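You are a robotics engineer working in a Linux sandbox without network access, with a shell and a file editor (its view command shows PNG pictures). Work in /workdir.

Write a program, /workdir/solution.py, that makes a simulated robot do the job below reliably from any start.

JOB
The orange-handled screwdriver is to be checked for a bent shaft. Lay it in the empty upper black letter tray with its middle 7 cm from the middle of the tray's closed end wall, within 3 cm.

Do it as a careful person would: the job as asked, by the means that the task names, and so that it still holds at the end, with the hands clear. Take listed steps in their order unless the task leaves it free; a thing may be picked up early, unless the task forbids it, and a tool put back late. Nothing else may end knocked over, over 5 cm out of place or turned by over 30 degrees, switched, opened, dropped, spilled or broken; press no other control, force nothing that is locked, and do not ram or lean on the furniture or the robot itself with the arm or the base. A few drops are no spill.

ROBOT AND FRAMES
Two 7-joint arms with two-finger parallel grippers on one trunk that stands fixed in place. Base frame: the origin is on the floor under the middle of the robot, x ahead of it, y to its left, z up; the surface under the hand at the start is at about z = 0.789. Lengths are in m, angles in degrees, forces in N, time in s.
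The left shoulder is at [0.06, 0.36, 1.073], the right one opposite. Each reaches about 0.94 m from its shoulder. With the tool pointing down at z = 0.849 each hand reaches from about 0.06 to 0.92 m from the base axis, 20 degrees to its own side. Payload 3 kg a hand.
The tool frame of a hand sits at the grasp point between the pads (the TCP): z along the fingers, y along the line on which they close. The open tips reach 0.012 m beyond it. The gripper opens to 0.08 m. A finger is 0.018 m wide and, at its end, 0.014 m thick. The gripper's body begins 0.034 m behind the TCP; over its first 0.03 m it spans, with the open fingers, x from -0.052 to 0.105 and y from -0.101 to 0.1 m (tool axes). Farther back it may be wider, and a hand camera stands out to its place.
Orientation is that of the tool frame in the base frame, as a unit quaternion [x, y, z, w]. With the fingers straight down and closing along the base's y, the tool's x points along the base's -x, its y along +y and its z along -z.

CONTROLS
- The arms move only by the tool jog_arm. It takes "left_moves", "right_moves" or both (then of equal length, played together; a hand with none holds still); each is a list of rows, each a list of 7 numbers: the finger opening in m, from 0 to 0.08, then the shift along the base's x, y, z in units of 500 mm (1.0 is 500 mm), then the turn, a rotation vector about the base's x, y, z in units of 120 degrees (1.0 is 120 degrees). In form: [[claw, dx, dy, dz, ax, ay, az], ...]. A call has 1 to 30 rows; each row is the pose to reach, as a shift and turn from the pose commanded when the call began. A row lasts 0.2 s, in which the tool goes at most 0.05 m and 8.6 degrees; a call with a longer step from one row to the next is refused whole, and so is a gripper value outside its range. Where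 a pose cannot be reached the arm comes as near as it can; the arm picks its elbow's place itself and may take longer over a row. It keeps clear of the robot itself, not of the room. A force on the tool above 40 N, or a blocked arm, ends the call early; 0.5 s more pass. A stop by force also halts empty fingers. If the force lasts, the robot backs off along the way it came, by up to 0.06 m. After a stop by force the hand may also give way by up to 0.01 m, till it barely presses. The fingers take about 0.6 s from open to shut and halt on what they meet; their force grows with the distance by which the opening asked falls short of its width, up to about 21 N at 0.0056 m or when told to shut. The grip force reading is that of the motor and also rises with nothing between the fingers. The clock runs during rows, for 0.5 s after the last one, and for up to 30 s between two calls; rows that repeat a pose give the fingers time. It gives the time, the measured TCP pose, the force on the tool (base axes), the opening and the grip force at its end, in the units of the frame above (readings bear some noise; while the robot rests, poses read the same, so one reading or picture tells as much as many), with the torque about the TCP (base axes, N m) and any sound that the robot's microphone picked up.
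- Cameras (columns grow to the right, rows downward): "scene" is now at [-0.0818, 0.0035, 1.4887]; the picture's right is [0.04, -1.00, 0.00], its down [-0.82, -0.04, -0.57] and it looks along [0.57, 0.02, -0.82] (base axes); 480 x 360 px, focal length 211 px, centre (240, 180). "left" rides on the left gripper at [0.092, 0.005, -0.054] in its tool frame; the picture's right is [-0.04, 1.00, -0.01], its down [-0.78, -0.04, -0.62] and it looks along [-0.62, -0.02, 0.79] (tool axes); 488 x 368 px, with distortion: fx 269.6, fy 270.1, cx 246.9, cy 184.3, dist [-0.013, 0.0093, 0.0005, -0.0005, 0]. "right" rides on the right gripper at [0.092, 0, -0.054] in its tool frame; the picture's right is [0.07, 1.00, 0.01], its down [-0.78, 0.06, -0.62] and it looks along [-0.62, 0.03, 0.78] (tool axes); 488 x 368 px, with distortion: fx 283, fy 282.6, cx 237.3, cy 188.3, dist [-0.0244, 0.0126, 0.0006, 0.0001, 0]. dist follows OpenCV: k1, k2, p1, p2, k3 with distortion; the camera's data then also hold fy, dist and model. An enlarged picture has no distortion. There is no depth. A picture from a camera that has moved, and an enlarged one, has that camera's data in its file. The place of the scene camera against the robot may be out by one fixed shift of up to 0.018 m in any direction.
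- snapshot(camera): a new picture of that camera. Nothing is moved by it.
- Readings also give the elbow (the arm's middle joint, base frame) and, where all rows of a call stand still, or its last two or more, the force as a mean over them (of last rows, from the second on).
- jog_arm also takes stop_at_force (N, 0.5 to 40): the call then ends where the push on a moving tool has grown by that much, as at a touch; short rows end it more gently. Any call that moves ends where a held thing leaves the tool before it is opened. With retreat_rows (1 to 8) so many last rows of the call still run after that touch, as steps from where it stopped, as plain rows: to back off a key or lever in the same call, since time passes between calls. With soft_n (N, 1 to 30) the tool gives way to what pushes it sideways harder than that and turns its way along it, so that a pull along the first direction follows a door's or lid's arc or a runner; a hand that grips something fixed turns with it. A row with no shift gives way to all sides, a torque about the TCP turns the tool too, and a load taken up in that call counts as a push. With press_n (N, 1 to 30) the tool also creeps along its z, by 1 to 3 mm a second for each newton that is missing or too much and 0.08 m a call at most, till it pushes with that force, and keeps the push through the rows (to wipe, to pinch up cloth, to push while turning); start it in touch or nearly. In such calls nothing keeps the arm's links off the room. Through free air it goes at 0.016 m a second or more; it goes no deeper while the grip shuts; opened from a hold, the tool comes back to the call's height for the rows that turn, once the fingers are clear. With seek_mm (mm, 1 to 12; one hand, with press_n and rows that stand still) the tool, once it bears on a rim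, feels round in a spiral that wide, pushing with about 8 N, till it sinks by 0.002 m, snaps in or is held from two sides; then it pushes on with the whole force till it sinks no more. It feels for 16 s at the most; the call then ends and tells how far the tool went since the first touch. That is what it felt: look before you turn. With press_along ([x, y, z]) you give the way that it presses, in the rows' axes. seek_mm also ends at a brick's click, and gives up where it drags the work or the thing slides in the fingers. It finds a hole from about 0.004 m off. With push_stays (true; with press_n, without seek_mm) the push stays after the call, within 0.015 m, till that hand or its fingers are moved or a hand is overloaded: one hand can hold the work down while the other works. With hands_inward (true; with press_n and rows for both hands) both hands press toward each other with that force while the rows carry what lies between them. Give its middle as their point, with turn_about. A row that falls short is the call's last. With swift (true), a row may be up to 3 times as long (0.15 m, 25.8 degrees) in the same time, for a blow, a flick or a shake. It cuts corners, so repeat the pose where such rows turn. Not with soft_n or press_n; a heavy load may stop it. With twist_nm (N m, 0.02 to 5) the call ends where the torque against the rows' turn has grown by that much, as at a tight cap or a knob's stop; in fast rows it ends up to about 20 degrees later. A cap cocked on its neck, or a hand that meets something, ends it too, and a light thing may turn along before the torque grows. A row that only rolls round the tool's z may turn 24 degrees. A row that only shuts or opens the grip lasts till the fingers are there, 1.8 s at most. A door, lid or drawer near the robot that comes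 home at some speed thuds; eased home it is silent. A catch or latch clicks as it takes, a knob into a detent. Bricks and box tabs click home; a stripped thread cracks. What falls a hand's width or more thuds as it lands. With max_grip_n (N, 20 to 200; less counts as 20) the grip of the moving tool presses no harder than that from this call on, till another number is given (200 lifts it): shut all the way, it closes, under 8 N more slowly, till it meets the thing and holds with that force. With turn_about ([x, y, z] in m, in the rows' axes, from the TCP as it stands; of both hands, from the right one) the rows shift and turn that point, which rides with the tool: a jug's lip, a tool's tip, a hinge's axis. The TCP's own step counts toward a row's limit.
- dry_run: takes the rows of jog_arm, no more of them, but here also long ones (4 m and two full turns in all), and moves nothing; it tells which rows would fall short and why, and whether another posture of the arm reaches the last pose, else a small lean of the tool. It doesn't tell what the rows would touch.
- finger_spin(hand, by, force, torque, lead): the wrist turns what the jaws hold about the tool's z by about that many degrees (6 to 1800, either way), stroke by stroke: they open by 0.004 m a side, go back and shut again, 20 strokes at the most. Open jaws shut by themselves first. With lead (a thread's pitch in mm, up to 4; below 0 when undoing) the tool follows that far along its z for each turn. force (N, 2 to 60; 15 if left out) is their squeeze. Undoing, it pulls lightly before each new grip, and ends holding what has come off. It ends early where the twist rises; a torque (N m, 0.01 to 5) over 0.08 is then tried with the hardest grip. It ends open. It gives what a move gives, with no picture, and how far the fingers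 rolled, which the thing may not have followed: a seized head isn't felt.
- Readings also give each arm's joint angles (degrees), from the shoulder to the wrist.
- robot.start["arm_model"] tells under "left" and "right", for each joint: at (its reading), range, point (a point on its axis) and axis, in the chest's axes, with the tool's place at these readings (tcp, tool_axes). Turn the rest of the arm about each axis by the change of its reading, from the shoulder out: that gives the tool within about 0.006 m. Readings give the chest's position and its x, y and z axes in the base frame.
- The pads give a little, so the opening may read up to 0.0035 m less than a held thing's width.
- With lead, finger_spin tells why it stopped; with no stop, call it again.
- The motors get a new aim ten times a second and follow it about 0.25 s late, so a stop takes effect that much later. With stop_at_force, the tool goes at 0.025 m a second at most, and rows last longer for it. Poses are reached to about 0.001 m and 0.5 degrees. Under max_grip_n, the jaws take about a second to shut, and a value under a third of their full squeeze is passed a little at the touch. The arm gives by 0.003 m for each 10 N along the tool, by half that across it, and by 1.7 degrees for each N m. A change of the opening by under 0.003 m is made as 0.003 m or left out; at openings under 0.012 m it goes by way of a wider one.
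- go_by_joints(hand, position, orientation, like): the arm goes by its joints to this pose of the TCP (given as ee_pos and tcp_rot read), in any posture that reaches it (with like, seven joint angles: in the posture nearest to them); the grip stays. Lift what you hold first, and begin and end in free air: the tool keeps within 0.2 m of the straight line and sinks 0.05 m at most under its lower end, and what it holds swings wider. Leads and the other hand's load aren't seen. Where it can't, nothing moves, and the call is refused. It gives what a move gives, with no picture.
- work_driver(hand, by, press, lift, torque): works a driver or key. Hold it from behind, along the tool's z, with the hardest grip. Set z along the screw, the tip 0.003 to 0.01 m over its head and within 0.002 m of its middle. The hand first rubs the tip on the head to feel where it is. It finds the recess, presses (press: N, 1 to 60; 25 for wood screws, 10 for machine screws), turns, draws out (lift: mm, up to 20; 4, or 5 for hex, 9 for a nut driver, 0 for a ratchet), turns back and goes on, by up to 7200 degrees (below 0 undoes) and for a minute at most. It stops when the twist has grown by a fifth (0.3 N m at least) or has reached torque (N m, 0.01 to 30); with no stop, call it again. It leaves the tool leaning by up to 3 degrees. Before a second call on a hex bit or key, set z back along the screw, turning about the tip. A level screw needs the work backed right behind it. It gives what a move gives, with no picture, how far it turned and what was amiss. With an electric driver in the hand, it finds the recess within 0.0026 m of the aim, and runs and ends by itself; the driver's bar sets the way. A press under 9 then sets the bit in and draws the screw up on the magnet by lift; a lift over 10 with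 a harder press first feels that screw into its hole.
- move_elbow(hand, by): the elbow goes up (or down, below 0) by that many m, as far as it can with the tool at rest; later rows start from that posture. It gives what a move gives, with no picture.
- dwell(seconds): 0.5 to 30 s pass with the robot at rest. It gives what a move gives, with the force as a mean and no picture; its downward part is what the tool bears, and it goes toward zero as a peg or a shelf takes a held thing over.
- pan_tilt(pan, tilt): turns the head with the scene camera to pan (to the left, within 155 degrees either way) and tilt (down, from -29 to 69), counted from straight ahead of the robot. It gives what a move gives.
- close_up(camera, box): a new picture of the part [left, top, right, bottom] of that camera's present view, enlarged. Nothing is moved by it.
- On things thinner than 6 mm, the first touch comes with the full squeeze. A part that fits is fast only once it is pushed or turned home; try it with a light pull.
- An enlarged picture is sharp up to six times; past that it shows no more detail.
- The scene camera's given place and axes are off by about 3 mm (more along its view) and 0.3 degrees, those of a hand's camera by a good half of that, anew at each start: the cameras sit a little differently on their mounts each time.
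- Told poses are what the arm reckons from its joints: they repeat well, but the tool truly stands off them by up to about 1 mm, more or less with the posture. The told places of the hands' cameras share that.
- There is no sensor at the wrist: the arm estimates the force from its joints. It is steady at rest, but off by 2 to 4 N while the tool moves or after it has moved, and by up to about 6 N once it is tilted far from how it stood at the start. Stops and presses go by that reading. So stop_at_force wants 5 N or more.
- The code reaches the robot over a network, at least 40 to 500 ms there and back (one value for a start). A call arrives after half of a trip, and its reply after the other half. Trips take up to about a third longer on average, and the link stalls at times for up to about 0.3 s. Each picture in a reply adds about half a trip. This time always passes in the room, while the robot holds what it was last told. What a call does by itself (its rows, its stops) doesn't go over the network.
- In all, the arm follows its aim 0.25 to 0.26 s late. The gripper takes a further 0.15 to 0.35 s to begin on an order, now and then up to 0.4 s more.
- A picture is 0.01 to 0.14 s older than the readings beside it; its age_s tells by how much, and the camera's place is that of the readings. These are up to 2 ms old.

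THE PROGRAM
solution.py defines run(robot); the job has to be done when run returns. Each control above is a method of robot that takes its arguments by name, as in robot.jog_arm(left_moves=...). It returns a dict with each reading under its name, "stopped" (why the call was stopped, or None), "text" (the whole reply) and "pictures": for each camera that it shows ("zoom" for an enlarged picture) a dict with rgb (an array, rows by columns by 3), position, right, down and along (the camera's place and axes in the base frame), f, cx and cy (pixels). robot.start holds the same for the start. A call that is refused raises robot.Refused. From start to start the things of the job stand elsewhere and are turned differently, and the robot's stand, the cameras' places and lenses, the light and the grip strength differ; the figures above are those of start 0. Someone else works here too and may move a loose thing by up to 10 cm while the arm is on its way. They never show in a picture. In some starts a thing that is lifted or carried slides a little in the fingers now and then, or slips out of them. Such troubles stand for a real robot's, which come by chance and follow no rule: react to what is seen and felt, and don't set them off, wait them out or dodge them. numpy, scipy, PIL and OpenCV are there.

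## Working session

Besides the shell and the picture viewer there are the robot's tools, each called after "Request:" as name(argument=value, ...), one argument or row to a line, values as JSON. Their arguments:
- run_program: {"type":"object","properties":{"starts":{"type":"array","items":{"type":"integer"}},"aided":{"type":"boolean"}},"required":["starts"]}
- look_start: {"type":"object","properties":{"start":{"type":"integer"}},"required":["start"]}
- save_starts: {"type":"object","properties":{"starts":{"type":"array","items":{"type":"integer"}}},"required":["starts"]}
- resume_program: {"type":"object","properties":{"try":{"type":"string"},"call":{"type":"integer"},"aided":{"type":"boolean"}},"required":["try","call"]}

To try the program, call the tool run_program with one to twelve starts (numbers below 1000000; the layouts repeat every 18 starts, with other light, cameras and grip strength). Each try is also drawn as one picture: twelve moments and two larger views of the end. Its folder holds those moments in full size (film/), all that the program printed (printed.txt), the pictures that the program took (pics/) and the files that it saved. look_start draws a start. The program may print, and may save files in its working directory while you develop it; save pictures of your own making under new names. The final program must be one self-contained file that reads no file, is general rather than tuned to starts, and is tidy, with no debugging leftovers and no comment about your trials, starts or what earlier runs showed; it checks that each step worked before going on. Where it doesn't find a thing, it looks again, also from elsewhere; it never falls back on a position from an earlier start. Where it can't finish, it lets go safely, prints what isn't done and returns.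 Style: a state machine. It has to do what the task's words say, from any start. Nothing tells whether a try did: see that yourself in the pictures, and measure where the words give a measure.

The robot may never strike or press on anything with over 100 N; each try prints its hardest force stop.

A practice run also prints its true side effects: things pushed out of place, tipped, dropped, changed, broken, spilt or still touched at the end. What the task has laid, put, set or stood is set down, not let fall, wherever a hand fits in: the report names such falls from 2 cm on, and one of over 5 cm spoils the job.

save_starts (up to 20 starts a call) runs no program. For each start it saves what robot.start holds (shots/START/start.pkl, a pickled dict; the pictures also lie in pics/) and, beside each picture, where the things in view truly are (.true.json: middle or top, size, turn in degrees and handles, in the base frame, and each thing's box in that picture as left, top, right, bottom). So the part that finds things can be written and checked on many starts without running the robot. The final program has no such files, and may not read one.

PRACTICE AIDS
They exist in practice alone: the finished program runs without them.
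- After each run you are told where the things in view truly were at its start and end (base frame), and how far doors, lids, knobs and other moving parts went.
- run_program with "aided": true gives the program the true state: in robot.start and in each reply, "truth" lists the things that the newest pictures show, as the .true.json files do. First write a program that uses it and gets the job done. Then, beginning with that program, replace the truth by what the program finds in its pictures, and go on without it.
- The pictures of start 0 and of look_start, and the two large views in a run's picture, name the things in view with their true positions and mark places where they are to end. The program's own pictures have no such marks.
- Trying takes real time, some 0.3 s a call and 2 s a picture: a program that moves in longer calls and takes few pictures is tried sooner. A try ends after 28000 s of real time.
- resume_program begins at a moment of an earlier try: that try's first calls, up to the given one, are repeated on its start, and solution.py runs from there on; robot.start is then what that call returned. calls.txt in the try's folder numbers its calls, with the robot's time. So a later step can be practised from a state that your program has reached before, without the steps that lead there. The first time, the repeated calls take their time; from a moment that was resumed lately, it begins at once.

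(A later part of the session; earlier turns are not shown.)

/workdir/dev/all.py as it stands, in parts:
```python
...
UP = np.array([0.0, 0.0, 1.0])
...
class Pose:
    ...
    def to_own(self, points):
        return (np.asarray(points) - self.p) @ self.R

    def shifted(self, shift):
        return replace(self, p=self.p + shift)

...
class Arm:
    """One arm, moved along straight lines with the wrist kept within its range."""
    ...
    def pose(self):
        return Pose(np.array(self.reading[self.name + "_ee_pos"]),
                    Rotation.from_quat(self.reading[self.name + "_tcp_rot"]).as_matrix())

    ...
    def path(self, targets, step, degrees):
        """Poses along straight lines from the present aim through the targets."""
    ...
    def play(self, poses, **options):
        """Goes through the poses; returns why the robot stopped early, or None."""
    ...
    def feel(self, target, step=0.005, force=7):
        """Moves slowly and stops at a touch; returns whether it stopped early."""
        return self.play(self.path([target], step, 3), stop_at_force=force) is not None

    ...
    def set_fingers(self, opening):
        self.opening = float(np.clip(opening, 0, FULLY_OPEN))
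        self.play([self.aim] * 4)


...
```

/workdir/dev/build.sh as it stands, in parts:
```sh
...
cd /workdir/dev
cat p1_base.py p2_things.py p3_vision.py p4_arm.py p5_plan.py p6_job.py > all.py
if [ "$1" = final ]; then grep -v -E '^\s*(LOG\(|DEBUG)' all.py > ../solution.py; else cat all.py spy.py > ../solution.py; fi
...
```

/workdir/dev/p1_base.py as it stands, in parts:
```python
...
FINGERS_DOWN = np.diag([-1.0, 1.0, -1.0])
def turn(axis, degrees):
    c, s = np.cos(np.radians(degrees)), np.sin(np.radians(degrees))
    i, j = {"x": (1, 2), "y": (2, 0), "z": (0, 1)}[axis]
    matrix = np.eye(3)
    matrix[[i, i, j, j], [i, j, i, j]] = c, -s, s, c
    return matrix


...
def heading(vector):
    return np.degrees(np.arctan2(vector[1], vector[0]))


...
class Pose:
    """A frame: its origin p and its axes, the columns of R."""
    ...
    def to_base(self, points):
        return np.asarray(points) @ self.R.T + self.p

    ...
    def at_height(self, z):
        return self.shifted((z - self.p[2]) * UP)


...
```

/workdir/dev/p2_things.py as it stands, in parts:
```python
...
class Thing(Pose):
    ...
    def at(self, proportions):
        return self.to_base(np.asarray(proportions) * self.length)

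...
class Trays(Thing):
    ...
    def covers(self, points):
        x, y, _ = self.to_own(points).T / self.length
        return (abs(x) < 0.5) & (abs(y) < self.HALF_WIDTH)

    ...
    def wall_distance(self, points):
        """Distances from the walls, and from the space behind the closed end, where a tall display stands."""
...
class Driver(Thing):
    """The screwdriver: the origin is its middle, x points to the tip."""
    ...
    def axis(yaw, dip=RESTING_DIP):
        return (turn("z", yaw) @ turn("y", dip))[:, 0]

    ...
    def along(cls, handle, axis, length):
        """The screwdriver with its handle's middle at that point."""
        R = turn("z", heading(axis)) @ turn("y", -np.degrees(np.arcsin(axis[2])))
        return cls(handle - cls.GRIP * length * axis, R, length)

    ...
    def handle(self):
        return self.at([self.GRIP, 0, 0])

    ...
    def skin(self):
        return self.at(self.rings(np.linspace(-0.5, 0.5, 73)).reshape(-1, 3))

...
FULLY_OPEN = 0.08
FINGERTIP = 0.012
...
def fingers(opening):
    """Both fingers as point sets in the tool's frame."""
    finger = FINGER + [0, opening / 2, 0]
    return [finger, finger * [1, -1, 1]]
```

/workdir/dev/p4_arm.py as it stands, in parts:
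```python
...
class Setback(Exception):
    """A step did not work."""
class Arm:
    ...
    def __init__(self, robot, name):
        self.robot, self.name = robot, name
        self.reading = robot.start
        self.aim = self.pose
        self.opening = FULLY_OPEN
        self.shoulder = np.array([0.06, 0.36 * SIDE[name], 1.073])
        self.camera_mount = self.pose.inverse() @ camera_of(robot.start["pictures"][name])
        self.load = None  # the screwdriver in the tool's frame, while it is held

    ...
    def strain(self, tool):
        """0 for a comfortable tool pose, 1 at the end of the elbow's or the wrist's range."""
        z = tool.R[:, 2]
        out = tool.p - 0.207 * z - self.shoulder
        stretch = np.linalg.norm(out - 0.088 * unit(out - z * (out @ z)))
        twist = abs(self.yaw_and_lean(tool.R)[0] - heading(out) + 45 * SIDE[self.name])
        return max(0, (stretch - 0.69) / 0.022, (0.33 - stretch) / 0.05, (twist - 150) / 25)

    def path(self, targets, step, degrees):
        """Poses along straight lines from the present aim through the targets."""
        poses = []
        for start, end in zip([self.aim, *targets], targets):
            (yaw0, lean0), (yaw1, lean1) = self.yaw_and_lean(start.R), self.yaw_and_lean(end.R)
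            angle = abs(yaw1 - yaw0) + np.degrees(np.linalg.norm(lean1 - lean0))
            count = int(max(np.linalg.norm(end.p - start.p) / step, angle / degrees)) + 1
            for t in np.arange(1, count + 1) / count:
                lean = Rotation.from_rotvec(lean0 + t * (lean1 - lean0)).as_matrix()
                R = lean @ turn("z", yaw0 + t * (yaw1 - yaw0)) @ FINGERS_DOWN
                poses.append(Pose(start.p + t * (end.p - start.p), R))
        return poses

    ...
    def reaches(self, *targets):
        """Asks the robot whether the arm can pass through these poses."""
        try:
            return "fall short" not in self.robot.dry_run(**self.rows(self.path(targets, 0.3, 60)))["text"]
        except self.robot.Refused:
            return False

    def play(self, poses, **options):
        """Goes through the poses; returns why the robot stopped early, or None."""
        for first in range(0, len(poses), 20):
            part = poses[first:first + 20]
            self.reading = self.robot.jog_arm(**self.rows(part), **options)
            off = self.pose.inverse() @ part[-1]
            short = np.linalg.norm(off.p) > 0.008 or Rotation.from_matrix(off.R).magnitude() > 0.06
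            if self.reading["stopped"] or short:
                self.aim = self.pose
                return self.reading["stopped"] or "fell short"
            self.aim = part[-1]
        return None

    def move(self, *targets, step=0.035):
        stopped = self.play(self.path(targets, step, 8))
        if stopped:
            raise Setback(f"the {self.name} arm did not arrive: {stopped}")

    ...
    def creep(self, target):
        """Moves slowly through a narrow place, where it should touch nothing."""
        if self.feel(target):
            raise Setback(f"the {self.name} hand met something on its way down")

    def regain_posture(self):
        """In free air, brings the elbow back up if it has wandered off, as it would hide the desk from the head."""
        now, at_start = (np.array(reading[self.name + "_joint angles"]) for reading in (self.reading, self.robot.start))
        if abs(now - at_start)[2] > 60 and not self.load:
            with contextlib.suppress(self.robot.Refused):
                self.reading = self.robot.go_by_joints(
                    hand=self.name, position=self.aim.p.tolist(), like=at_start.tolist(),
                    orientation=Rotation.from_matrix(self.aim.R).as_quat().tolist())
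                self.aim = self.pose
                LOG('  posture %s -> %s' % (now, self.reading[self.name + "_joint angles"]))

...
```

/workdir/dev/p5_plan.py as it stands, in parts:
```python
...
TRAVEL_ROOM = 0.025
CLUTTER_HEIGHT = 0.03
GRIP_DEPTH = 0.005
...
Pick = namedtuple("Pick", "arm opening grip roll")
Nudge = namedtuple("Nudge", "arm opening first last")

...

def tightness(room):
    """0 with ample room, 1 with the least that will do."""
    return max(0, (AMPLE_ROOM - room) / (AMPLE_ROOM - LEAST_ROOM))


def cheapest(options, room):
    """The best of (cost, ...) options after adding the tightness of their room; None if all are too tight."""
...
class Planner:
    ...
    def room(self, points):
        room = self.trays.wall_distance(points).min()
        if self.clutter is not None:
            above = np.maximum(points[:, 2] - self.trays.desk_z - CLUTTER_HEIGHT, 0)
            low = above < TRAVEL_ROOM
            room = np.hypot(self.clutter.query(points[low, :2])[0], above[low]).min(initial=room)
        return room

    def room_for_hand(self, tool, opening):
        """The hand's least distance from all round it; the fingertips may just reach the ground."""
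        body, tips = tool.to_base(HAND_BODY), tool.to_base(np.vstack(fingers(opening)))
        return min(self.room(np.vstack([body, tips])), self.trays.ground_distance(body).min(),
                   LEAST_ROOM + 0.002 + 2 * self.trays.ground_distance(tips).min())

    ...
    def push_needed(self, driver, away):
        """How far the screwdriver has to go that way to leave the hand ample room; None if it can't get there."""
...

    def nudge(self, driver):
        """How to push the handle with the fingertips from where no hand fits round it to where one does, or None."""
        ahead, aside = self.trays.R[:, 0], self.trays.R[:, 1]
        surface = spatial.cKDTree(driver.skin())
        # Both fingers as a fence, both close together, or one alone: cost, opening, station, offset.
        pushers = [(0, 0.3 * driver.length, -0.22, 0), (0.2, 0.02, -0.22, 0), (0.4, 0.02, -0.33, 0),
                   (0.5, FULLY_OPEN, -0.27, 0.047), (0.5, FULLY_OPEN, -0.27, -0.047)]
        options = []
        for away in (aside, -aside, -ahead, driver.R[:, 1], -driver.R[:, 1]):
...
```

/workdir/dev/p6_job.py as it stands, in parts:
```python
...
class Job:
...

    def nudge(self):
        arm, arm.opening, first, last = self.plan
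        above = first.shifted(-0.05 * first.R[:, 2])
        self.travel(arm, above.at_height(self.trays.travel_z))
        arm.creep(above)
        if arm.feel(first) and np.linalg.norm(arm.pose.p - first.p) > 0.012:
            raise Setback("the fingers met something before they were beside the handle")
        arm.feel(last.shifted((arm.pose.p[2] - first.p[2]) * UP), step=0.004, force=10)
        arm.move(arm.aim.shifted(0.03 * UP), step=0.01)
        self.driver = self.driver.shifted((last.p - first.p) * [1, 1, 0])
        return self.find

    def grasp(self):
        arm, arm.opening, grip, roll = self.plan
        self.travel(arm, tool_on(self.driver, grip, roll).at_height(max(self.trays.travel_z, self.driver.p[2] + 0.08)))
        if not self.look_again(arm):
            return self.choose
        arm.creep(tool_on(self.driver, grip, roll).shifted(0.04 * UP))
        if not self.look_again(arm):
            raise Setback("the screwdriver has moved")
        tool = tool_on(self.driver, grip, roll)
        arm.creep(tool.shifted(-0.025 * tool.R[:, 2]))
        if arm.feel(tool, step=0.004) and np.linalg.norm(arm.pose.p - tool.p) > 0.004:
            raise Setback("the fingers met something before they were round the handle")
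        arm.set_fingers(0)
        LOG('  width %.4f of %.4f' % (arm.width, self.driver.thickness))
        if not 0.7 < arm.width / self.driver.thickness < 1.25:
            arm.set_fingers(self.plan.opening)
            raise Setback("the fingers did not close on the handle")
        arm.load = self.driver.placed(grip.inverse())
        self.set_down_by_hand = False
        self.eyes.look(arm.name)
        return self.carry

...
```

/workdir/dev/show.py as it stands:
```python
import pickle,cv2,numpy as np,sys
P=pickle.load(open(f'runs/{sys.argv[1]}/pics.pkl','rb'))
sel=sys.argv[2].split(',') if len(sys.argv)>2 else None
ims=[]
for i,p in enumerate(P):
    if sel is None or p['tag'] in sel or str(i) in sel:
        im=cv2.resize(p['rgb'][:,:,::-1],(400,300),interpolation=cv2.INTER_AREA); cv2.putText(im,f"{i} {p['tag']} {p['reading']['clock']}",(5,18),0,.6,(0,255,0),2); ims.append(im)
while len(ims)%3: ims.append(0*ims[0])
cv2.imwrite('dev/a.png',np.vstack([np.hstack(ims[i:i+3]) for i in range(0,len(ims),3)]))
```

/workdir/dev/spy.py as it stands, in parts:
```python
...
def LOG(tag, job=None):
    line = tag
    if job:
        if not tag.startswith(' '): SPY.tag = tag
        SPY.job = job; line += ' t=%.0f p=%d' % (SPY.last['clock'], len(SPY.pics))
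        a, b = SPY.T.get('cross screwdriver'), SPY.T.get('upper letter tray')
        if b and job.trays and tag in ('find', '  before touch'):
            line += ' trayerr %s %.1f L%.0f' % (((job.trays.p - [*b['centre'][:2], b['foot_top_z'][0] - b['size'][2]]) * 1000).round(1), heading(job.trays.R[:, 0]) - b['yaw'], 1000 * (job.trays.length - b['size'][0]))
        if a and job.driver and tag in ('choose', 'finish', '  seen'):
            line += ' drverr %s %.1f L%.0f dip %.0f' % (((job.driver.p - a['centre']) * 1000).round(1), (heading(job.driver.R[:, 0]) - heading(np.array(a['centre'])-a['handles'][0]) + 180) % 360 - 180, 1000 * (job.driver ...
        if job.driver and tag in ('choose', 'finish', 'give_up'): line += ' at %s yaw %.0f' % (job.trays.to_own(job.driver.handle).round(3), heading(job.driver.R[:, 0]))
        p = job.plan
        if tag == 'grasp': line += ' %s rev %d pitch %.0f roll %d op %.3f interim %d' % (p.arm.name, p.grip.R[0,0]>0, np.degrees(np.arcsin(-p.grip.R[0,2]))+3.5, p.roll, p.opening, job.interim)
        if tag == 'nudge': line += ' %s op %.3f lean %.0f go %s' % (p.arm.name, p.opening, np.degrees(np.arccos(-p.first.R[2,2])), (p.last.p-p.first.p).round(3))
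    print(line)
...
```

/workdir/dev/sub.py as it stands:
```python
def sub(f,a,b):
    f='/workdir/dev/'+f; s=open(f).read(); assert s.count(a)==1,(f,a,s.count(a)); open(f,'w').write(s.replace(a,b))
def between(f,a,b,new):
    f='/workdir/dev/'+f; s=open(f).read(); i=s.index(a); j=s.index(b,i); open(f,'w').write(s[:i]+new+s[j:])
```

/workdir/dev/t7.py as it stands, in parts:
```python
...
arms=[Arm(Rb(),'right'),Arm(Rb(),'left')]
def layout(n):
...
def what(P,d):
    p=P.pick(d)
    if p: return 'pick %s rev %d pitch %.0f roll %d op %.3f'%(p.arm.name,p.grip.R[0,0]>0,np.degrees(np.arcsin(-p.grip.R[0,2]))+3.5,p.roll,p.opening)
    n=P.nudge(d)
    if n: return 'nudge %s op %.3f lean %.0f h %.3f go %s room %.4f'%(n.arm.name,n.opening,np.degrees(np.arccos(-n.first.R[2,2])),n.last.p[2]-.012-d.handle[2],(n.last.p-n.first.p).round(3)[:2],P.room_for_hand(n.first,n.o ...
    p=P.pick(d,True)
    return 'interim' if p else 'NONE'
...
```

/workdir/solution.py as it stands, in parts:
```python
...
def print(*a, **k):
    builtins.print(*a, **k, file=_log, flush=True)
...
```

```bash
cd /workdir && for s in 16 33; do echo == $s; grep -v -E 'trays scene|T 0.0|share|^recover|^find|before touch|  seen' runs/008_start$s/log.txt | cut -c1-160; done; for s in 1 4 5 6 10 11 13 19 21 34; do echo == $s; grep -E '^choose|^nudge|^[a-z_]*: |posture|dz|SND' runs/008_start$s/log.txt | grep -v Done| cut -c1-130; done
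```

```text
== 16
survey t=0 p=0
    STOP 27.7 stopped in row 17 (right hand): force [-0.8, -0.9, 1.5] 0.0801
choose t=34 p=8 drverr [ 2.6  1.4 -4.3] 1.2 L10 dip 3 at [ 0.137 -0.304  0.015] yaw 7
grasp t=34 p=8 right rev 0 pitch 0 roll 0 op 0.061 interim 0
  again 0.83 like 0.29 d 0.0029
  again 0.94 like 0.28 d 0.0020
  width 0.0336 of 0.0352
carry t=54 p=11
    T 56.2 jog_arm cross screw [0.873, -0.069, 0.81] -2.0 130 [[-80, 33, 143], [-23, 40, 136]] 0.0
    STOP 56.2 stopped in row 7 (right hand): the held thing left the tool; the commanded pose is now the measured one [-1.6, -1.2, 0.8] 0.0
    SND heard: thud
carry: the right arm did not arrive: stopped in row 7 (right hand): the held thing left the tool; the commanded pose is now the measured one
    T 59.3 jog_arm cross screw [0.874, -0.062, 0.807] -9.0 173 [[-165, -280, 424], [-150, -225, 414]] 0.0
choose t=59 p=15 drverr [ 0.8  3.3 -2.4] 0.8 L10 dip 5 at [ 0.146 -0.245  0.011] yaw -8
grasp t=59 p=15 right rev 0 pitch 0 roll 8 op 0.047 interim 0
  again 0.84 like 0.27 d 0.0071
choose t=66 p=16 drverr [1.7 1.9 4.8] 0.4 L10 dip 3 at [ 0.147 -0.247  0.016] yaw -9
grasp t=66 p=16 right rev 0 pitch 0 roll 8 op 0.061 interim 0
  again 0.84 like 0.29 d 0.0002
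  again 0.93 like 0.17 d 0.0017
  width 0.0342 of 0.0352
carry t=81 p=19
    STOP 82.2 stopped in row 4 (right hand): the held thing left the tool; the commanded pose is now the measured one [-0.9, -0.8, 0.7] 0.0
carry: the right arm did not arrive: stopped in row 4 (right hand): the held thing left the tool; the commanded pose is now the measured one
choose t=86 p=23 drverr [ 2.1  3.3 -3.1] 1.6 L10 dip 5 at [ 0.146 -0.248  0.01 ] yaw -7
grasp t=86 p=23 right rev 0 pitch 0 roll 8 op 0.047 interim 0
  again 0.83 like 0.28 d 0.0077
choose t=92 p=24 drverr [1.9 1.9 4.8] 1.2 L10 dip 3 at [ 0.146 -0.249  0.016] yaw -8
grasp t=92 p=24 right rev 0 pitch 0 roll 8 op 0.061 interim 0
  again 0.85 like 0.27 d 0.0002
  again 0.94 like 0.17 d 0.0014
  width 0.0342 of 0.0352
carry t=107 p=27
    T 108.7 jog_arm cross screw [0.869, -0.065, 0.807] -13.0 173 [[-68, -15, 94], [-11, -10, 87]] 0.0
    STOP 108.7 stopped in row 5 (right hand): the held thing left the tool; the commanded pose is now the measured one [-0.7, -0.4, 1.5] 0.0
carry: the right arm did not arrive: stopped in row 5 (right hand): the held thing left the tool; the commanded pose is now the measured one
choose t=112 p=31 drverr [ 1.2  2.8 -2.1] 1.0 L10 dip 5 at [ 0.143 -0.245  0.011] yaw -12
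grasp t=112 p=31 right rev 0 pitch 0 roll 8 op 0.047 interim 0
  again 0.83 like 0.28 d 0.0068
choose t=118 p=32 drverr [2.  1.4 4.8] 0.7 L10 dip 3 at [ 0.143 -0.246  0.016] yaw -12
grasp t=118 p=32 right rev 0 pitch 0 roll 8 op 0.061 interim 0
  again 0.83 like 0.28 d 0.0003
  again 0.94 like 0.18 d 0.0014
  width 0.0342 of 0.0352
carry t=133 p=35
    T 135.1 jog_arm cross screw [0.879, -0.025, 0.816] -24.0 0 [[-72, 27, 114], [-16, 37, 116]] 0.0
    STOP 135.1 stopped in row 6 (right hand): the held thing left the tool; the commanded pose is now the measured one [-0.1, -1.5, -0.2] 0.0
carry: the right arm did not arrive: stopped in row 6 (right hand): the held thing left the tool; the commanded pose is now the measured one
choose t=139 p=39 drverr [-2.3  0.4 -4.5] -0.3 L10 dip 3 at [ 0.158 -0.197  0.016] yaw -24
nudge t=139 p=39 right op 0.080 lean 30 go [ 0.007 -0.066 -0.003]
    T 158.4 jog_arm cross screw [0.884, -0.032, 0.815] 21.0 22 [[14, -105, 6], [28, -49, 7]] 0.0801
choose t=164 p=43 drverr [  4.1   2.3 -13.5] -0.3 L10 dip 6 at [ 0.163 -0.246  0.009] yaw 22
give_up t=164 p=43 at [ 0.163 -0.246  0.009] yaw 22
Not done: no hand can get at the screwdriver.
== 33
survey t=0 p=0
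    STOP 25.3 stopped in row 15 (right hand): force [0.1, -0.5, 0.4] 0.08
choose t=29 p=8 drverr [-2.1 -0.5 -2.1] -0.2 L1 dip 3 at [ 0.019 -0.19   0.015] yaw -0
nudge t=29 p=8 right op 0.061 lean 25 go [-0.007 -0.067 -0.003]
    T 41.1 jog_arm cross screw [0.634, -0.103, 0.749] -1.0 0 [[1, 14, 64], [5, 68, 62]] 0.0609
    STOP 44.6 stopped in row 10 (right hand): force [-1.0, -1.6, 0.3] 0.0609
nudge: the fingers met something before they were beside the handle
choose t=48 p=12 drverr [-2.  -0.2 -2.1] 0.0 L1 dip 3 at [-0.042 -0.155  0.015] yaw -1
give_up t=48 p=12 at [-0.042 -0.155  0.015] yaw -1
Not done: no hand can get at the screwdriver.
== 1
choose t=29 p=8 drverr [ 3.6 -2.4 -4.1] -0.7 L-7 dip 3 at [-0.124 -0.173  0.015] yaw 12
nudge t=29 p=8 right op 0.080 lean 30 go [ 0.017 -0.079 -0.003]
choose t=54 p=12 drverr [-2.  -4.4 -3.9] 1.1 L-7 dip 3 at [-0.099 -0.251  0.016] yaw 55
  dz 0.0001
== 4
choose t=31 p=8 drverr [-4.9 -1.5 -2.1] -1.6 L-2 dip 3 at [-0.136 -0.299  0.015] yaw 18
  dz 0.0004
== 5
choose t=32 p=8 drverr [-4.3  3.6 -1.1] -1.6 L-3 dip 3 at [-0.125 -0.322  0.014] yaw 14
choose t=40 p=9 drverr [-3.3 -2.2 -1.2] -0.5 L-3 dip 3 at [-0.124 -0.329  0.014] yaw 15
  dz 0.0006
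== 6
choose t=31 p=8 drverr [-6.3 -0.2 -0.4] -0.2 L2 dip 6 at [ 0.049 -0.225  0.02 ] yaw -12
choose t=39 p=9 drverr [ 0.9  1.1 -3.1] -0.4 L2 dip 3 at [ 0.056 -0.224  0.014] yaw -12
grasp: the screwdriver is no longer where it was
choose t=51 p=15 drverr [-1.6  1.4 -2.8] 1.0 L2 dip 3 at [-0.033 -0.235  0.015] yaw -12
  dz 0.0017
== 10
choose t=29 p=8 drverr [-1.7  2.7 -2.6] 0.6 L-4 dip 3 at [-0.059 -0.251  0.015] yaw -0
grasp: the screwdriver has moved
choose t=44 p=14 drverr [-0.9  2.2 -2.7] 0.2 L-4 dip 3 at [ 0.018 -0.231  0.015] yaw -1
  dz 0.0004
== 11
choose t=38 p=8 drverr [-4.8  2.3 -2.8] -0.9 L-1 dip 3 at [-0.065 -0.266  0.015] yaw 17
carry: the right arm did not arrive: stopped in row 7 (right hand): the held thing left the tool; the commanded pose is now the me
choose t=68 p=15 drverr [-5.2  2.1 -2.9] -0.8 L-1 dip 3 at [-0.064 -0.258  0.015] yaw 19
  dz 0.0014
== 13
choose t=31 p=8 drverr [-1.8 -0.9 -3.9] -0.2 L-0 dip 3 at [ 0.008 -0.297  0.017] yaw 2
  dz 0.0005
== 19
choose t=31 p=8 drverr [-2.1 -1.1 -4.1] -0.9 L1 dip 3 at [-0.129 -0.173  0.016] yaw 12
nudge t=31 p=8 right op 0.080 lean 30 go [ 0.017 -0.079 -0.003]
choose t=57 p=12 drverr [-1.9 -0.9 -4.1] 0.8 L1 dip 3 at [-0.101 -0.245  0.016] yaw 52
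  dz 0.0005
== 21
choose t=33 p=8 drverr [-4.4 -0.3 -3.4] -1.1 L-0 dip 3 at [-0.143 -0.195  0.015] yaw 12
nudge t=33 p=8 right op 0.059 lean 30 go [-0.003 -0.073 -0.003]
choose t=60 p=12 drverr [-4.3  0.9 -2.4] 1.0 L-0 dip 3 at [-0.13  -0.274  0.015] yaw 30
  dz 0.0004
== 34
find: the right arm did not arrive: fell short
choose t=34 p=8 drverr [-6.4  1.1 -3.2] -0.3 L-4 dip 3 at [ 0.132 -0.303  0.016] yaw 6
  dz 0.0017
```

```bash
cd /workdir && sed -n 24,52p runs/008_start16/calls.txt | tr '\n' ';'; python3 - <<'EOF'
import pickle,glob
for d in sorted(glob.glob('runs/00[78]*/pics.pkl')):
    P=pickle.load(open(d,'rb'))
    print(d[5:-9],[(p['reading']['right_grip_width'],p['reading']['right_grip_force']) for p in P if p['tag']=='grasp' and p['reading']['right_grip_width']<0.04])
EOF
cat dev/all.py > solution.py; cat >> solution.py <<'EOF'
def run(robot):
    import pickle
    robot.start['pictures']=pickle.load(open('/workdir/shots/0/start.pkl','rb'))['pictures'] if False else {n:robot.snapshot(camera=n)['pictures'][n] for n in ('right',)}
    a=Arm(robot,'right'); a.opening=0
    for i in range(12):
        s=a.play([a.aim.shifted(0.01*UP)]); r=robot.snapshot(camera='right')
        t=[t for t in r['truth'] if 'screw' in t['name']][0]
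        print(a.reading['clock'],(a.pose.to_own([t['centre'],t['handles'][0]])*1000).round().tolist(),t['tilt'],a.width,a.reading['right_grip_force'],s)
        if s: break
EOF
python3 dev/show.py 008_start16 5,8,9,10,18,39
```

```text
24 46.9 s jog_arm;25 48.4 s jog_arm;26 48.5 s close_up;27 50.1 s jog_arm;28 52.2 s jog_arm;29 54.1 s jog_arm;30 54.2 s close_up;31 56.2 s jog_arm;32 59.3 s jog_arm;33 59.5 s close_up;34 59.7 s close_up;35 60.3 s close_up;36 60.6 s close_up;37 62.0 s dry_run;38 65.9 s jog_arm;39 66.1 s close_up;40 66.6 s dry_run;41 66.8 s dry_run;42 68.4 s jog_arm;43 68.6 s close_up;44 73.4 s jog_arm;45 74.9 s jog_arm;46 75.0 s close_up;47 76.6 s jog_arm;48 78.7 s jog_arm;49 80.6 s jog_arm;50 80.7 s close_up;51 82.2 s jog_arm;52 85.7 s jog_arm;007_start0 [(0.0338, 20.9)]
007_start1 [(0.0346, 21.6)]
007_start17 [(0.0316, 24.9)]
008_start1 [(0.0346, 21.0)]
008_start10 [(0.033, 22.9)]
008_start11 [(0.032, 24.3), (0.032, 23.7)]
008_start13 [(0.0357, 41.9)]
008_start16 [(0.0336, 26.3), (0.0342, 26.1), (0.0342, 26.4), (0.0342, 25.6)]
008_start19 [(0.0342, 31.6)]
008_start21 [(0.0311, 38.9)]
008_start33 []
008_start34 [(0.0337, 28.1)]
008_start4 [(0.031, 33.2)]
008_start5 [(0.0293, 44.1)]
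008_start6 []
```

View /workdir/dev/a.png

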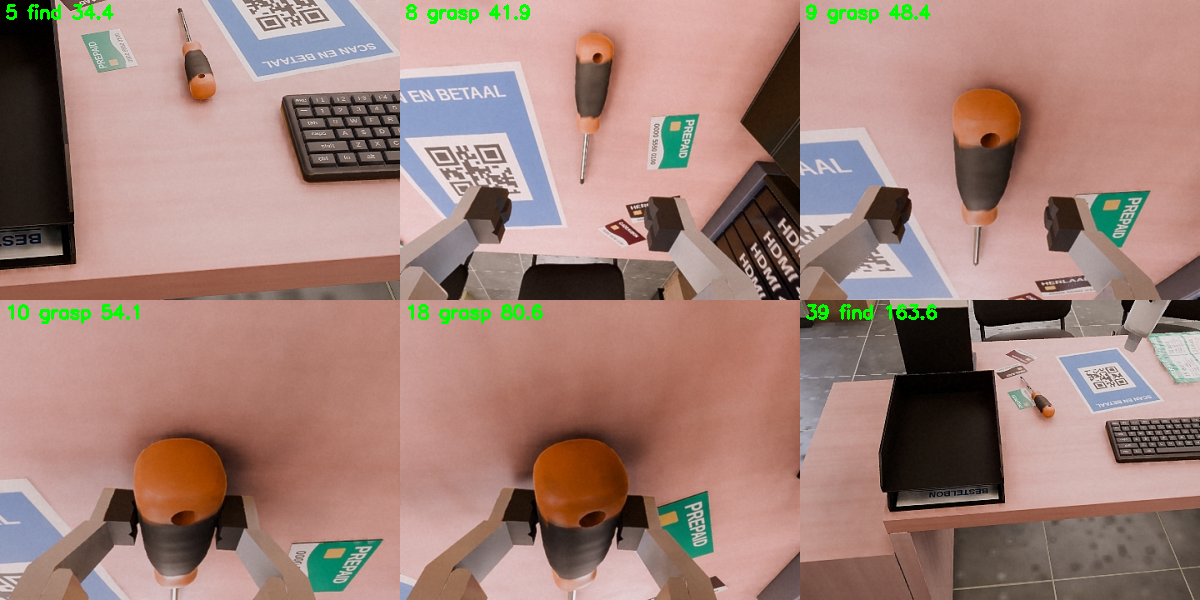

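Request:
resume_program(
  try="008_start16",
  call=29,
  aided=true,
)

```text
start 16: the program ran to its end; ended at 62 s after 15 calls; force stops 0; side effects: none; picture: runs/009_start16/film.png
truly, at the start (base frame, m): cross screwdriver middle [0.869, -0.104, 0.815], turned 6.0 degrees; upper letter tray inside top [0.65, 0.179, 0.865], turned 6.0 degrees; upper letter tray middle [0.65, 0.179, 0.893], turned 6.0 degrees; keyboard middle [0.703, -0.443, 0.813], turned -86.0 degrees; lower letter tray middle [0.65, 0.179, 0.83], turned 6.0 degrees; order form middle [0.65, 0.179, 0.803], its own corners [[0.815, 0.086, 0.802], [0.792, 0.304, 0.803], [0.485, 0.272, 0.803], [0.507, 0.055, 0.802]], 100% lying open; HDMI cable box middle [0.907, 0.223, 0.934], turned 94.0 degrees; HDMI cable box middle [0.937, 0.225, 0.934], turned 94.0 degrees; HDMI cable box middle [0.967, 0.228, 0.934], turned 94.0 degrees; cable display middle [0.977, 0.226, 0.955], turned 94.0 degrees; prepaid card middle [0.878, 0.007, 0.8], turned 16.0 degrees; payment leaflet middle [0.986, -0.246, 0.799], its own corners [[1.165, -0.309, 0.799], [1.105, -0.099, 0.799], [0.808, -0.184, 0.8], [0.867, -0.394, 0.8]], 100% lying open; HDMI cable box middle [0.997, 0.23, 0.934], turned 94.0 degrees
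truly, at the end (base frame, m): cross screwdriver middle [0.871, -0.099, 0.815], turned 6.0 degrees; upper letter tray inside top [0.65, 0.179, 0.865], turned 6.0 degrees; prepaid card middle [0.878, 0.007, 0.8], turned 16.0 degrees; payment leaflet middle [0.986, -0.246, 0.799], its own corners [[1.165, -0.309, 0.799], [1.105, -0.099, 0.799], [0.808, -0.184, 0.8], [0.867, -0.394, 0.8]], 100% lying open; top-up card middle [1.019, 0.039, 0.8], turned 119.0 degrees; upper letter tray middle [0.65, 0.179, 0.893], turned 6.0 degrees; lower letter tray middle [0.65, 0.179, 0.83], turned 6.0 degrees; order form middle [0.65, 0.179, 0.803], its own corners [[0.815, 0.086, 0.802], [0.792, 0.304, 0.803], [0.485, 0.272, 0.803], [0.507, 0.055, 0.802]], 100% lying open; gift card middle [1.106, 0.006, 0.8], turned 48.0 degrees; keyboard middle [0.703, -0.443, 0.813], turned -86.0 degrees; cable display middle [0.977, 0.226, 0.955], turned 94.0 degrees; HDMI cable box middle [0.937, 0.225, 0.934], turned 94.0 degrees; HDMI cable box middle [0.967, 0.228, 0.934], turned 94.0 degrees; HDMI cable box middle [0.997, 0.23, 0.934], turned 94.0 degrees; HDMI cable box middle [1.027, 0.232, 0.934], turned 94.0 degrees; HDMI cable box middle [1.058, 0.234, 0.934], turned 94.0 degrees
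55.2 [[-73.0, -1.0, 7.0], [-15.0, -0.0, 7.0]] 0 0.0336 26.4 None
56.4 [[-73.0, -1.0, 7.0], [-14.0, -0.0, 7.0]] 0 0.0336 25.9 None
57.5 [[-73.0, -1.0, 7.0], [-15.0, -0.0, 8.0]] 0 0.0336 25.9 None
58.6 [[-73.0, -1.0, 7.0], [-15.0, -0.0, 7.0]] 0 0.0336 25.7 None
59.8 [[-73.0, -1.0, 7.0], [-15.0, -1.0, 8.0]] 0 0.0336 25.9 None
60.9 [[-73.0, -1.0, 7.0], [-15.0, -0.0, 7.0]] 0 0.0336 26.3 None
62.1 [[-75.0, 4.0, 77.0], [-18.0, 3.0, 78.0]] 0 0.0 20.5 stopped in row 1 (right hand): the held thing left the tool; the commanded pose is now the measured one
```

```bash
cd /workdir && cat dev/all.py > solution.py; cat >> solution.py <<'EOF'
def run(robot):
    robot.start['pictures']={n:robot.snapshot(camera=n)['pictures'][n] for n in ('right',)}
    a=Arm(robot,'right'); a.opening=0.06
    a.feel(a.aim.shifted(np.array([0.017,0.002,-0.005]))); a.set_fingers(0)
    for dz in (0,0.05,0.11):
        s=a.play(a.path([a.aim.shifted(dz*UP-[dz*.2,0,0])],0.02,8)); r=robot.snapshot(camera='right')
        t=[t for t in r['truth'] if 'screw' in t['name']][0]
        print(a.reading['clock'],(a.pose.to_own([t['centre'],t['handles'][0]])*1000).round().tolist(),t['tilt'],a.width,a.reading['right_grip_force'],s)
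        if s: break
EOF
grep -E 'T |grasp|width' runs/008_start11/log.txt | cut -c1-150; grep -B3 -A2 'fell short' runs/008_start34/log.txt | cut -c1-150;  grep -E '^grasp t' runs/008_start34/log.txt; grep -E ' T .*0\.03' runs/008_start{34,6}/log.txt | cut -c1-150
```

```text
    T 0.0 start cross screw [0.652, -0.175, 0.724] 17.0 0 [[-32, 94, 231], [21, 77, 232]] 0.08
    T 0.0 start upper lette [0.677, 0.073, 0.792] -2.0 0
    T 0.0 start keyboard [0.629, -0.462, 0.721] -96.0 0
grasp t=38 p=8 right rev 0 pitch 5 roll 0 op 0.044 interim 0
    T 62.2 jog_arm cross screw [0.653, -0.175, 0.724] 14.0 3 [[-52, -3, 0], [3, 0, 5]] 0.032
  width 0.0320 of 0.0320
    T 65.1 jog_arm cross screw [0.653, -0.165, 0.724] 20.0 0 [[-66, 6, 115], [-11, 3, 121]] 0.0
grasp t=68 p=15 right rev 0 pitch 5 roll 0 op 0.058 interim 0
    T 89.2 jog_arm cross screw [0.653, -0.165, 0.724] 17.0 2 [[-52, -2, 1], [3, 0, 7]] 0.032
  width 0.0320 of 0.0320
    T 92.4 jog_arm cross screw [0.652, -0.165, 0.87] 17.0 2 [[-52, -2, 1], [2, 0, 7]] 0.032
    T 96.2 jog_arm cross screw [0.749, 0.074, 0.87] 57.0 6 [[-52, -2, 2], [3, 0, 6]] 0.032
    T 101.6 jog_arm cross screw [0.749, 0.074, 0.79] 56.0 6 [[-52, -1, 1], [3, 0, 7]] 0.032
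    T 105.6 jog_arm cross screw [0.748, 0.074, 0.783] 57.0 6 [[-51, -2, 2], [3, 0, 7]] 0.0319
    T 107.8 jog_arm cross screw [0.755, 0.07, 0.782] 54.0 22 [[-52, -9, 4], [4, -5, 8]] 0.0439
  before touch t=13 p=4 trayerr [-1.8  0.9 -0.9] -0.2 L-0
    STOP 26.7 stopped in row 15 (right hand): force [-0.7, 0.4, 2.7] 0.0799
find t=27 p=4 trayerr [-2.   0.9 -0.6] -0.2 L-1
find: the right arm did not arrive: fell short
recover t=28 p=4
find t=28 p=4 trayerr [-2.   0.9 -0.6] -0.2 L-1
grasp t=34 p=8 right rev 0 pitch 0 roll 0 op 0.059 interim 0
runs/008_start34/log.txt:    T 60.3 jog_arm cross screw [0.87, -0.104, 0.972] 5.0 0 [[-74, 1, 6], [-15, 0, 6]] 0.0337
runs/008_start34/log.txt:    T 65.7 jog_arm cross screw [0.695, 0.19, 0.973] 71.0 5 [[-73, 0, 6], [-15, 1, 7]] 0.033
runs/008_start34/log.txt:    T 67.0 jog_arm cross screw [0.735, 0.194, 0.973] 71.0 5 [[-73, 0, 6], [-15, 0, 7]] 0.033
runs/008_start34/log.txt:    T 72.2 jog_arm cross screw [0.734, 0.193, 0.887] 71.0 5 [[-73, 0, 7], [-16, 0, 7]] 0.033
runs/008_start34/log.txt:    T 75.7 jog_arm cross screw [0.735, 0.194, 0.881] 71.0 5 [[-73, 0, 7], [-15, 0, 7]] 0.033
```

Request:
resume_program(
  try="008_start16",
  call=28,
  aided=true,
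)

```text
start 16: the program ran to its end; ended at 60 s after 9 calls; force stops 0; side effects: none; picture: runs/010_start16/film.png
truly, at the start (base frame, m): cross screwdriver middle [0.869, -0.104, 0.815], turned 6.0 degrees; upper letter tray inside top [0.65, 0.179, 0.865], turned 6.0 degrees; upper letter tray middle [0.65, 0.179, 0.893], turned 6.0 degrees; keyboard middle [0.703, -0.443, 0.813], turned -86.0 degrees; lower letter tray middle [0.65, 0.179, 0.83], turned 6.0 degrees; order form middle [0.65, 0.179, 0.803], its own corners [[0.815, 0.086, 0.802], [0.792, 0.304, 0.803], [0.485, 0.272, 0.803], [0.507, 0.055, 0.802]], 100% lying open; HDMI cable box middle [0.907, 0.223, 0.934], turned 94.0 degrees; HDMI cable box middle [0.937, 0.225, 0.934], turned 94.0 degrees; HDMI cable box middle [0.967, 0.228, 0.934], turned 94.0 degrees; cable display middle [0.977, 0.226, 0.955], turned 94.0 degrees; prepaid card middle [0.878, 0.007, 0.8], turned 16.0 degrees; payment leaflet middle [0.986, -0.246, 0.799], its own corners [[1.165, -0.309, 0.799], [1.105, -0.099, 0.799], [0.808, -0.184, 0.8], [0.867, -0.394, 0.8]], 100% lying open; HDMI cable box middle [0.997, 0.23, 0.934], turned 94.0 degrees
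truly, at the end (base frame, m): cross screwdriver middle [0.855, -0.099, 0.815], turned 6.0 degrees; upper letter tray inside top [0.65, 0.179, 0.865], turned 6.0 degrees; prepaid card middle [0.878, 0.007, 0.8], turned 16.0 degrees; payment leaflet middle [0.986, -0.246, 0.799], its own corners [[1.165, -0.309, 0.799], [1.105, -0.099, 0.799], [0.808, -0.184, 0.8], [0.867, -0.394, 0.8]], 100% lying open; top-up card middle [1.019, 0.039, 0.8], turned 119.0 degrees; upper letter tray middle [0.65, 0.179, 0.893], turned 6.0 degrees; lower letter tray middle [0.65, 0.179, 0.83], turned 6.0 degrees; order form middle [0.65, 0.179, 0.803], its own corners [[0.815, 0.086, 0.802], [0.792, 0.304, 0.803], [0.485, 0.272, 0.803], [0.507, 0.055, 0.802]], 100% lying open; HDMI cable box middle [0.907, 0.223, 0.934], turned 94.0 degrees; gift card middle [1.106, 0.006, 0.8], turned 48.0 degrees; HDMI cable box middle [0.937, 0.225, 0.934], turned 94.0 degrees; keyboard middle [0.703, -0.443, 0.813], turned -86.0 degrees; cable display middle [0.977, 0.226, 0.955], turned 94.0 degrees; HDMI cable box middle [0.967, 0.228, 0.934], turned 94.0 degrees; HDMI cable box middle [0.997, 0.23, 0.934], turned 94.0 degrees; HDMI cable box middle [1.027, 0.232, 0.934], turned 94.0 degrees
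56.7 [[-56.0, -1.0, 2.0], [2.0, -0.0, 3.0]] 0 0.0339 26.1 None
58.2 [[-55.0, -0.0, 2.0], [3.0, 0.0, 2.0]] 0 0.0339 25.7 None
59.9 [[-67.0, 2.0, 122.0], [-8.0, 2.0, 123.0]] 0 0.0 20.5 stopped in row 4 (right hand): the held thing left the tool; the commanded pose is now the measured one
```

```bash
cd /workdir && cat > dev/slide.py <<'EOF'
import pickle,glob,sys,numpy as np,cv2
for d in sorted(glob.glob(f'/workdir/runs/{sys.argv[1]}*/pics.pkl')):
    out=[];ref=None
    for i,p in enumerate(pickle.load(open(d,'rb'))):
        if p['camera']=='right' and 0.02<p['reading']['right_grip_width']<0.04 and p['reading']['right_grip_force']>10:
            im=cv2.GaussianBlur(p['rgb'].astype('f4'),(0,0),2); w=(im[...,0]-im[...,2])/(im.sum(-1)+30)
            if ref is None or p['tag'] in('grasp','gripped'): ref=w[185:305,205:285]; continue
            m=cv2.matchTemplate(np.pad(w,((0,40),(0,0)),'edge')[:,185:305],ref,cv2.TM_CCOEFF_NORMED); y,x=np.unravel_index(m.argmax(),m.shape)
            if abs(y-185)>3 or m.max()<0.85: out.append((i,int(y-185),int(x-20),round(float(m.max()),2)))
    if out: print(d[14:-9],out)
EOF
python3 dev/slide.py 00
cd dev; python3 - <<'EOF'
from sub import *
import re
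# the measured pose serves as the base of every move
sub('p4_arm.py','        self.aim = self.pose\n        self.opening','        self.opening')
sub('p4_arm.py','                self.aim = self.pose\n                return','                return')
sub('p4_arm.py','            self.aim = part[-1]\n','')
sub('p4_arm.py','                self.aim = self.pose\n','')
sub('p4_arm.py','self.path(targets, step, 8)','self.path(targets, step, 7.5)')
sub('p4_arm.py','from the present aim','from the present pose')
for f in('p4_arm.py','p5_plan.py','p6_job.py'):
    s=open(f).read(); open(f,'w').write(re.sub(r'\.aim\b','.pose',s))
s=open('p5_plan.py').read()
s=s[:s.index('    def nudge(self')]+'''    def ways_out(self, driver):
        """The directions, each with its distance, in which the screwdriver can be moved to where a hand fits."""
        ahead, aside = self.trays.R[:, 0], self.trays.R[:, 1]
        for away in (aside, -aside, -ahead, driver.R[:, 1], -driver.R[:, 1]):
            toward_edge = away @ ahead < -0.4 and self.trays.to_own(driver.handle)[0] < 0
            travel = abs(away @ driver.R[:, 0]) < 0.8 and not toward_edge and self.push_needed(driver, away)
            if travel:
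                yield away, travel

    def nudge(self, driver):
        """The best stroke of the fingertips that moves the screwdriver out of a narrow place, or None."""
        options = []
        for away, travel in self.ways_out(driver):
            for cost, opening, first, last, press in [*pushes(driver, away, travel), *rolls(driver, away)]:
                for arm in self.arms:
                    if max(arm.strain(first), arm.strain(last)) < 1:
                        options.append((cost + self.arms.index(arm), Nudge(arm, opening, first, last, press)))
        for _ in range(10):
            best = cheapest(options, lambda nudge: NUDGE_ALLOWANCE + min(
                self.room_for_hand(tool, nudge.opening) for tool in (nudge.first, nudge.last)))
            if not best:
                break
            nudge = best[1]
            if nudge.arm.reaches(nudge.first.at_height(self.trays.travel_z), nudge.first, nudge.last):
                return nudge
            options = [option for option in options if option[1] is not nudge]
        return None
'''
s=s.replace('"arm opening first last")','"arm opening first last press")').replace('CLUTTER_HEIGHT = ','NUDGE_ALLOWANCE = 0.004\nCLUTTER_HEIGHT = ')
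s=s.replace('''def tightness(room):''','''def leaning(away, degrees):
    """The hand with its flat side and camera facing that way, and leaning over to it."""
    return turn("z", heading(away)) @ turn("y", degrees) @ turn("z", 180) @ FINGERS_DOWN


def pushes(driver, away, travel):
    """Strokes that push the handle from behind, below its middle: cost, opening, first and last pose, press."""
    surface = spatial.cKDTree(driver.skin())
    upright = leaning(away, 0)
    # Both fingers as a fence, both close together, or one alone: cost, opening, station, offset.
    pushers = [(0, 0.3 * driver.length, -0.22, 0), (0.2, 0.02, -0.22, 0), (0.4, 0.02, -0.33, 0),
               (0.5, FULLY_OPEN, -0.27, 0.047), (0.5, FULLY_OPEN, -0.27, -0.047)]
    for (cost, opening, station, offset), lean, gap in itertools.product(pushers, (0, 10, 18, 25, 30), (0.009, 0.005)):
        tips, level = np.vstack(fingers(opening)), driver.handle[2] - 0.45 * driver.radius
        tool = Pose(driver.at([station, 0, 0]) - offset * upright[:, 1], leaning(away, lean))
        first = tool.shifted((level - tool.to_base(tips)[:, 2].min()) * UP - 0.06 * away)
        for _ in range(12):
            first = first.shifted((surface.query(first.to_base(tips))[0].min() - gap) * away)
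        last = Pose(tool.p + (travel - driver.thickness / 2 - 0.009) * away, upright).at_height(level + FINGERTIP)
        if (tool.p - first.p) @ away > 0:
            yield cost + 0.02 * lean + 120 * (0.009 - gap), opening, first, last, 0


def rolls(driver, away):
    """Strokes that roll the handle a little under the fingertips' edge, where no finger fits behind it."""
    edge, radius, end = np.array([0.009, 0, FINGERTIP]), driver.thickness / 2, np.radians(25)
    for lean, start in itertools.product((10, 20, 30, 40), np.radians([-35, -18, 0])):
        R = leaning(away, lean)
        first, last = (Pose(driver.at([-0.35, 0, 0]) - R @ edge
                            + radius * ((angle - start + np.sin(angle)) * away + np.cos(angle) * UP), R)
                       for angle in (start, end))
        yield 4 + 2.5 * start + 0.01 * lean + abs(away @ driver.R[:, 0]), 0.013, first, last, 8


def tightness(room):''')
open('p5_plan.py','w').write(s)
between('p6_job.py','    def nudge(self):','    def grasp(self):','''    def nudge(self):
        """Moves the screwdriver with the fingertips toward a place where the hand fits round it."""
        arm, arm.opening, first, last, press = self.plan
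        above = first.shifted(0.01 * UP if press else -0.04 * first.R[:, 2])
        self.travel(arm, above.shifted(-0.02 * first.R[:, 2]).at_height(self.trays.travel_z))
        arm.creep(above)
        arm.feel(first.shifted(-0.008 * UP), step=0.0015) if press else arm.feel(first)
        if np.linalg.norm(arm.pose.p - first.p) > 0.012:
            raise Setback("the fingers met something before they were at the handle")
        last = last.shifted((arm.pose.p[2] - first.p[2]) * UP)
        LOG('  touch dz %.4f' % (arm.pose.p[2] - first.p[2]))
        arm.wipe(last, press) if press else arm.feel(last, step=0.004, force=10)
        arm.move(arm.pose.shifted(0.03 * UP), step=0.01)
        return self.find

''')
sub('p4_arm.py','''    def regain_posture''','''    def wipe(self, target, force):
        self.play(self.path([target], 0.002, 3), press_n=force, press_along=[0, 0, -1])

    def regain_posture''')
sub('spy.py',"' %s op %.3f lean %.0f go %s' % (p.arm.name,","' %s press %d op %.3f lean %.0f go %s' % (p.arm.name, p.press,")
sub('t7.py',"return 'nudge %s op %.3f lean %.0f h %.3f go %s room %.4f'%(n.arm.name,","return '%s %s op %.3f lean %.0f h %.3f go %s room %.4f'%('roll' if n.press else 'nudge',n.arm.name,")
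EOF
cat > t9.py <<'EOF'
exec(open('/workdir/dev/t7.py').read().split("if __name__")[0])
import multiprocessing as mp,collections,sys
def one(seed):
    rng=np.random.default_rng(seed); n=seed%18; P,d=layout(n); inside=seed%5==0
    while True:
        if inside: h=P.trays.at([rng.uniform(-.3,.45),rng.uniform(-.33,.33),.197])+d.radius*UP; yaw=rng.uniform(-90,90)
        else:
            a=rng.uniform(0,6.3); h=d.handle+rng.uniform(.04,.12)*np.array([np.cos(a),np.sin(a),0]); yaw=heading(d.R[:,0])+rng.normal()*15
        e=Driver.along(h,Driver.axis(yaw),d.length)
        if P.room(e.skin())>0.001 and (P.trays.covers(e.skin())==inside).all() and P.trays.to_own(h)[0]>-.17: break
    t0=time.process_time(); w=what(P,e)
    if w=='NONE': print(seed,n,'in' if inside else 'out',P.trays.to_own(h).round(3)[:2],'yaw %.0f'%yaw,'wall %.3f kb %.3f'%(P.trays.wall_distance(h[None])[0],P.clutter.query(h[:2])[0]),'base',h[:2].round(2),'ways',len(list(P.ways_out(e))),flush=True)
    return inside,w.split()[0],time.process_time()-t0
R=mp.Pool(2).map(one,range(int(sys.argv[1])))
print(collections.Counter(r[:2] for r in R),max(r[2] for r in R))
EOF
export OMP_NUM_THREADS=1; time python3 t9.py 300
```

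```text
006_start12 [(14, 6, 8, 0.73)]
006_start15 [(14, -5, 3, 0.97)]
006_start17 [(11, 4, 3, 0.92)]
006_start3 [(14, 0, 1, 0.83)]
006_start8 [(11, 3, 0, 0.69)]
007_start0 [(18, 1, -1, 0.82), (20, -2, 5, 0.78)]
007_start17 [(47, 0, 3, 0.8), (49, 2, 3, 0.75)]
008_start1 [(18, 5, 5, 0.8)]
008_start10 [(18, 5, -3, 0.69), (20, 5, 1, 0.89)]
008_start34 [(14, -91, -20, 0.63)]
008_start4 [(12, -1, -2, 0.84), (14, 5, -20, 0.49)]
008_start5 [(13, -1, 1, 0.83), (15, 5, 5, 0.7)]
53 17 out [ 0.237 -0.236] yaw 8 wall 0.100 kb 0.198 base [ 0.89 -0.06] ways 2
120 12 in [-0.012 -0.059] yaw 11 wall 0.044 kb 0.253 base [0.6  0.06] ways 0
197 17 out [ 0.229 -0.282] yaw 4 wall 0.143 kb 0.165 base [ 0.89 -0.11] ways 4
214 16 out [ 0.199 -0.27 ] yaw 22 wall 0.139 kb 0.185 base [ 0.88 -0.07] ways 4
179 17 out [ 0.233 -0.298] yaw -17 wall 0.155 kb 0.162 base [ 0.9  -0.12] ways 4
268 16 out [ 0.212 -0.33 ] yaw -2 wall 0.194 kb 0.161 base [ 0.9  -0.13] ways 4
233 17 out [ 0.217 -0.192] yaw 16 wall 0.064 kb 0.215 base [ 0.87 -0.02] ways 2
275 5 in [0.121 0.061] yaw -84 wall 0.028 kb 0.432 base [0.73 0.18] ways 2
Counter({(False, 'pick'): 164, (True, 'pick'): 46, (False, 'nudge'): 43, (False, 'roll'): 27, (True, 'roll'): 8, (False, 'NONE'): 6, (True, 'nudge'): 4, (True, 'NONE'): 2}) 1.5275602529999972
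real	2m0.930s
user	3m56.082s
sys	0m0.148s
```

```bash
cd /workdir && python3 - <<'EOF'
import pickle,cv2,numpy as np
rows=[]
for r,ids in(('008_start34',(10,11,12,14)),('008_start4',(10,11,12,14)),('008_start10',(16,17,18,20))):
    P=pickle.load(open(f'runs/{r}/pics.pkl','rb')); rows.append(np.hstack([cv2.resize(P[i]['rgb'][:,:,::-1],(320,240),interpolation=cv2.INTER_AREA) for i in ids]))
cv2.imwrite('dev/a.png',np.vstack(rows))
EOF
```

```text
(no output)
```

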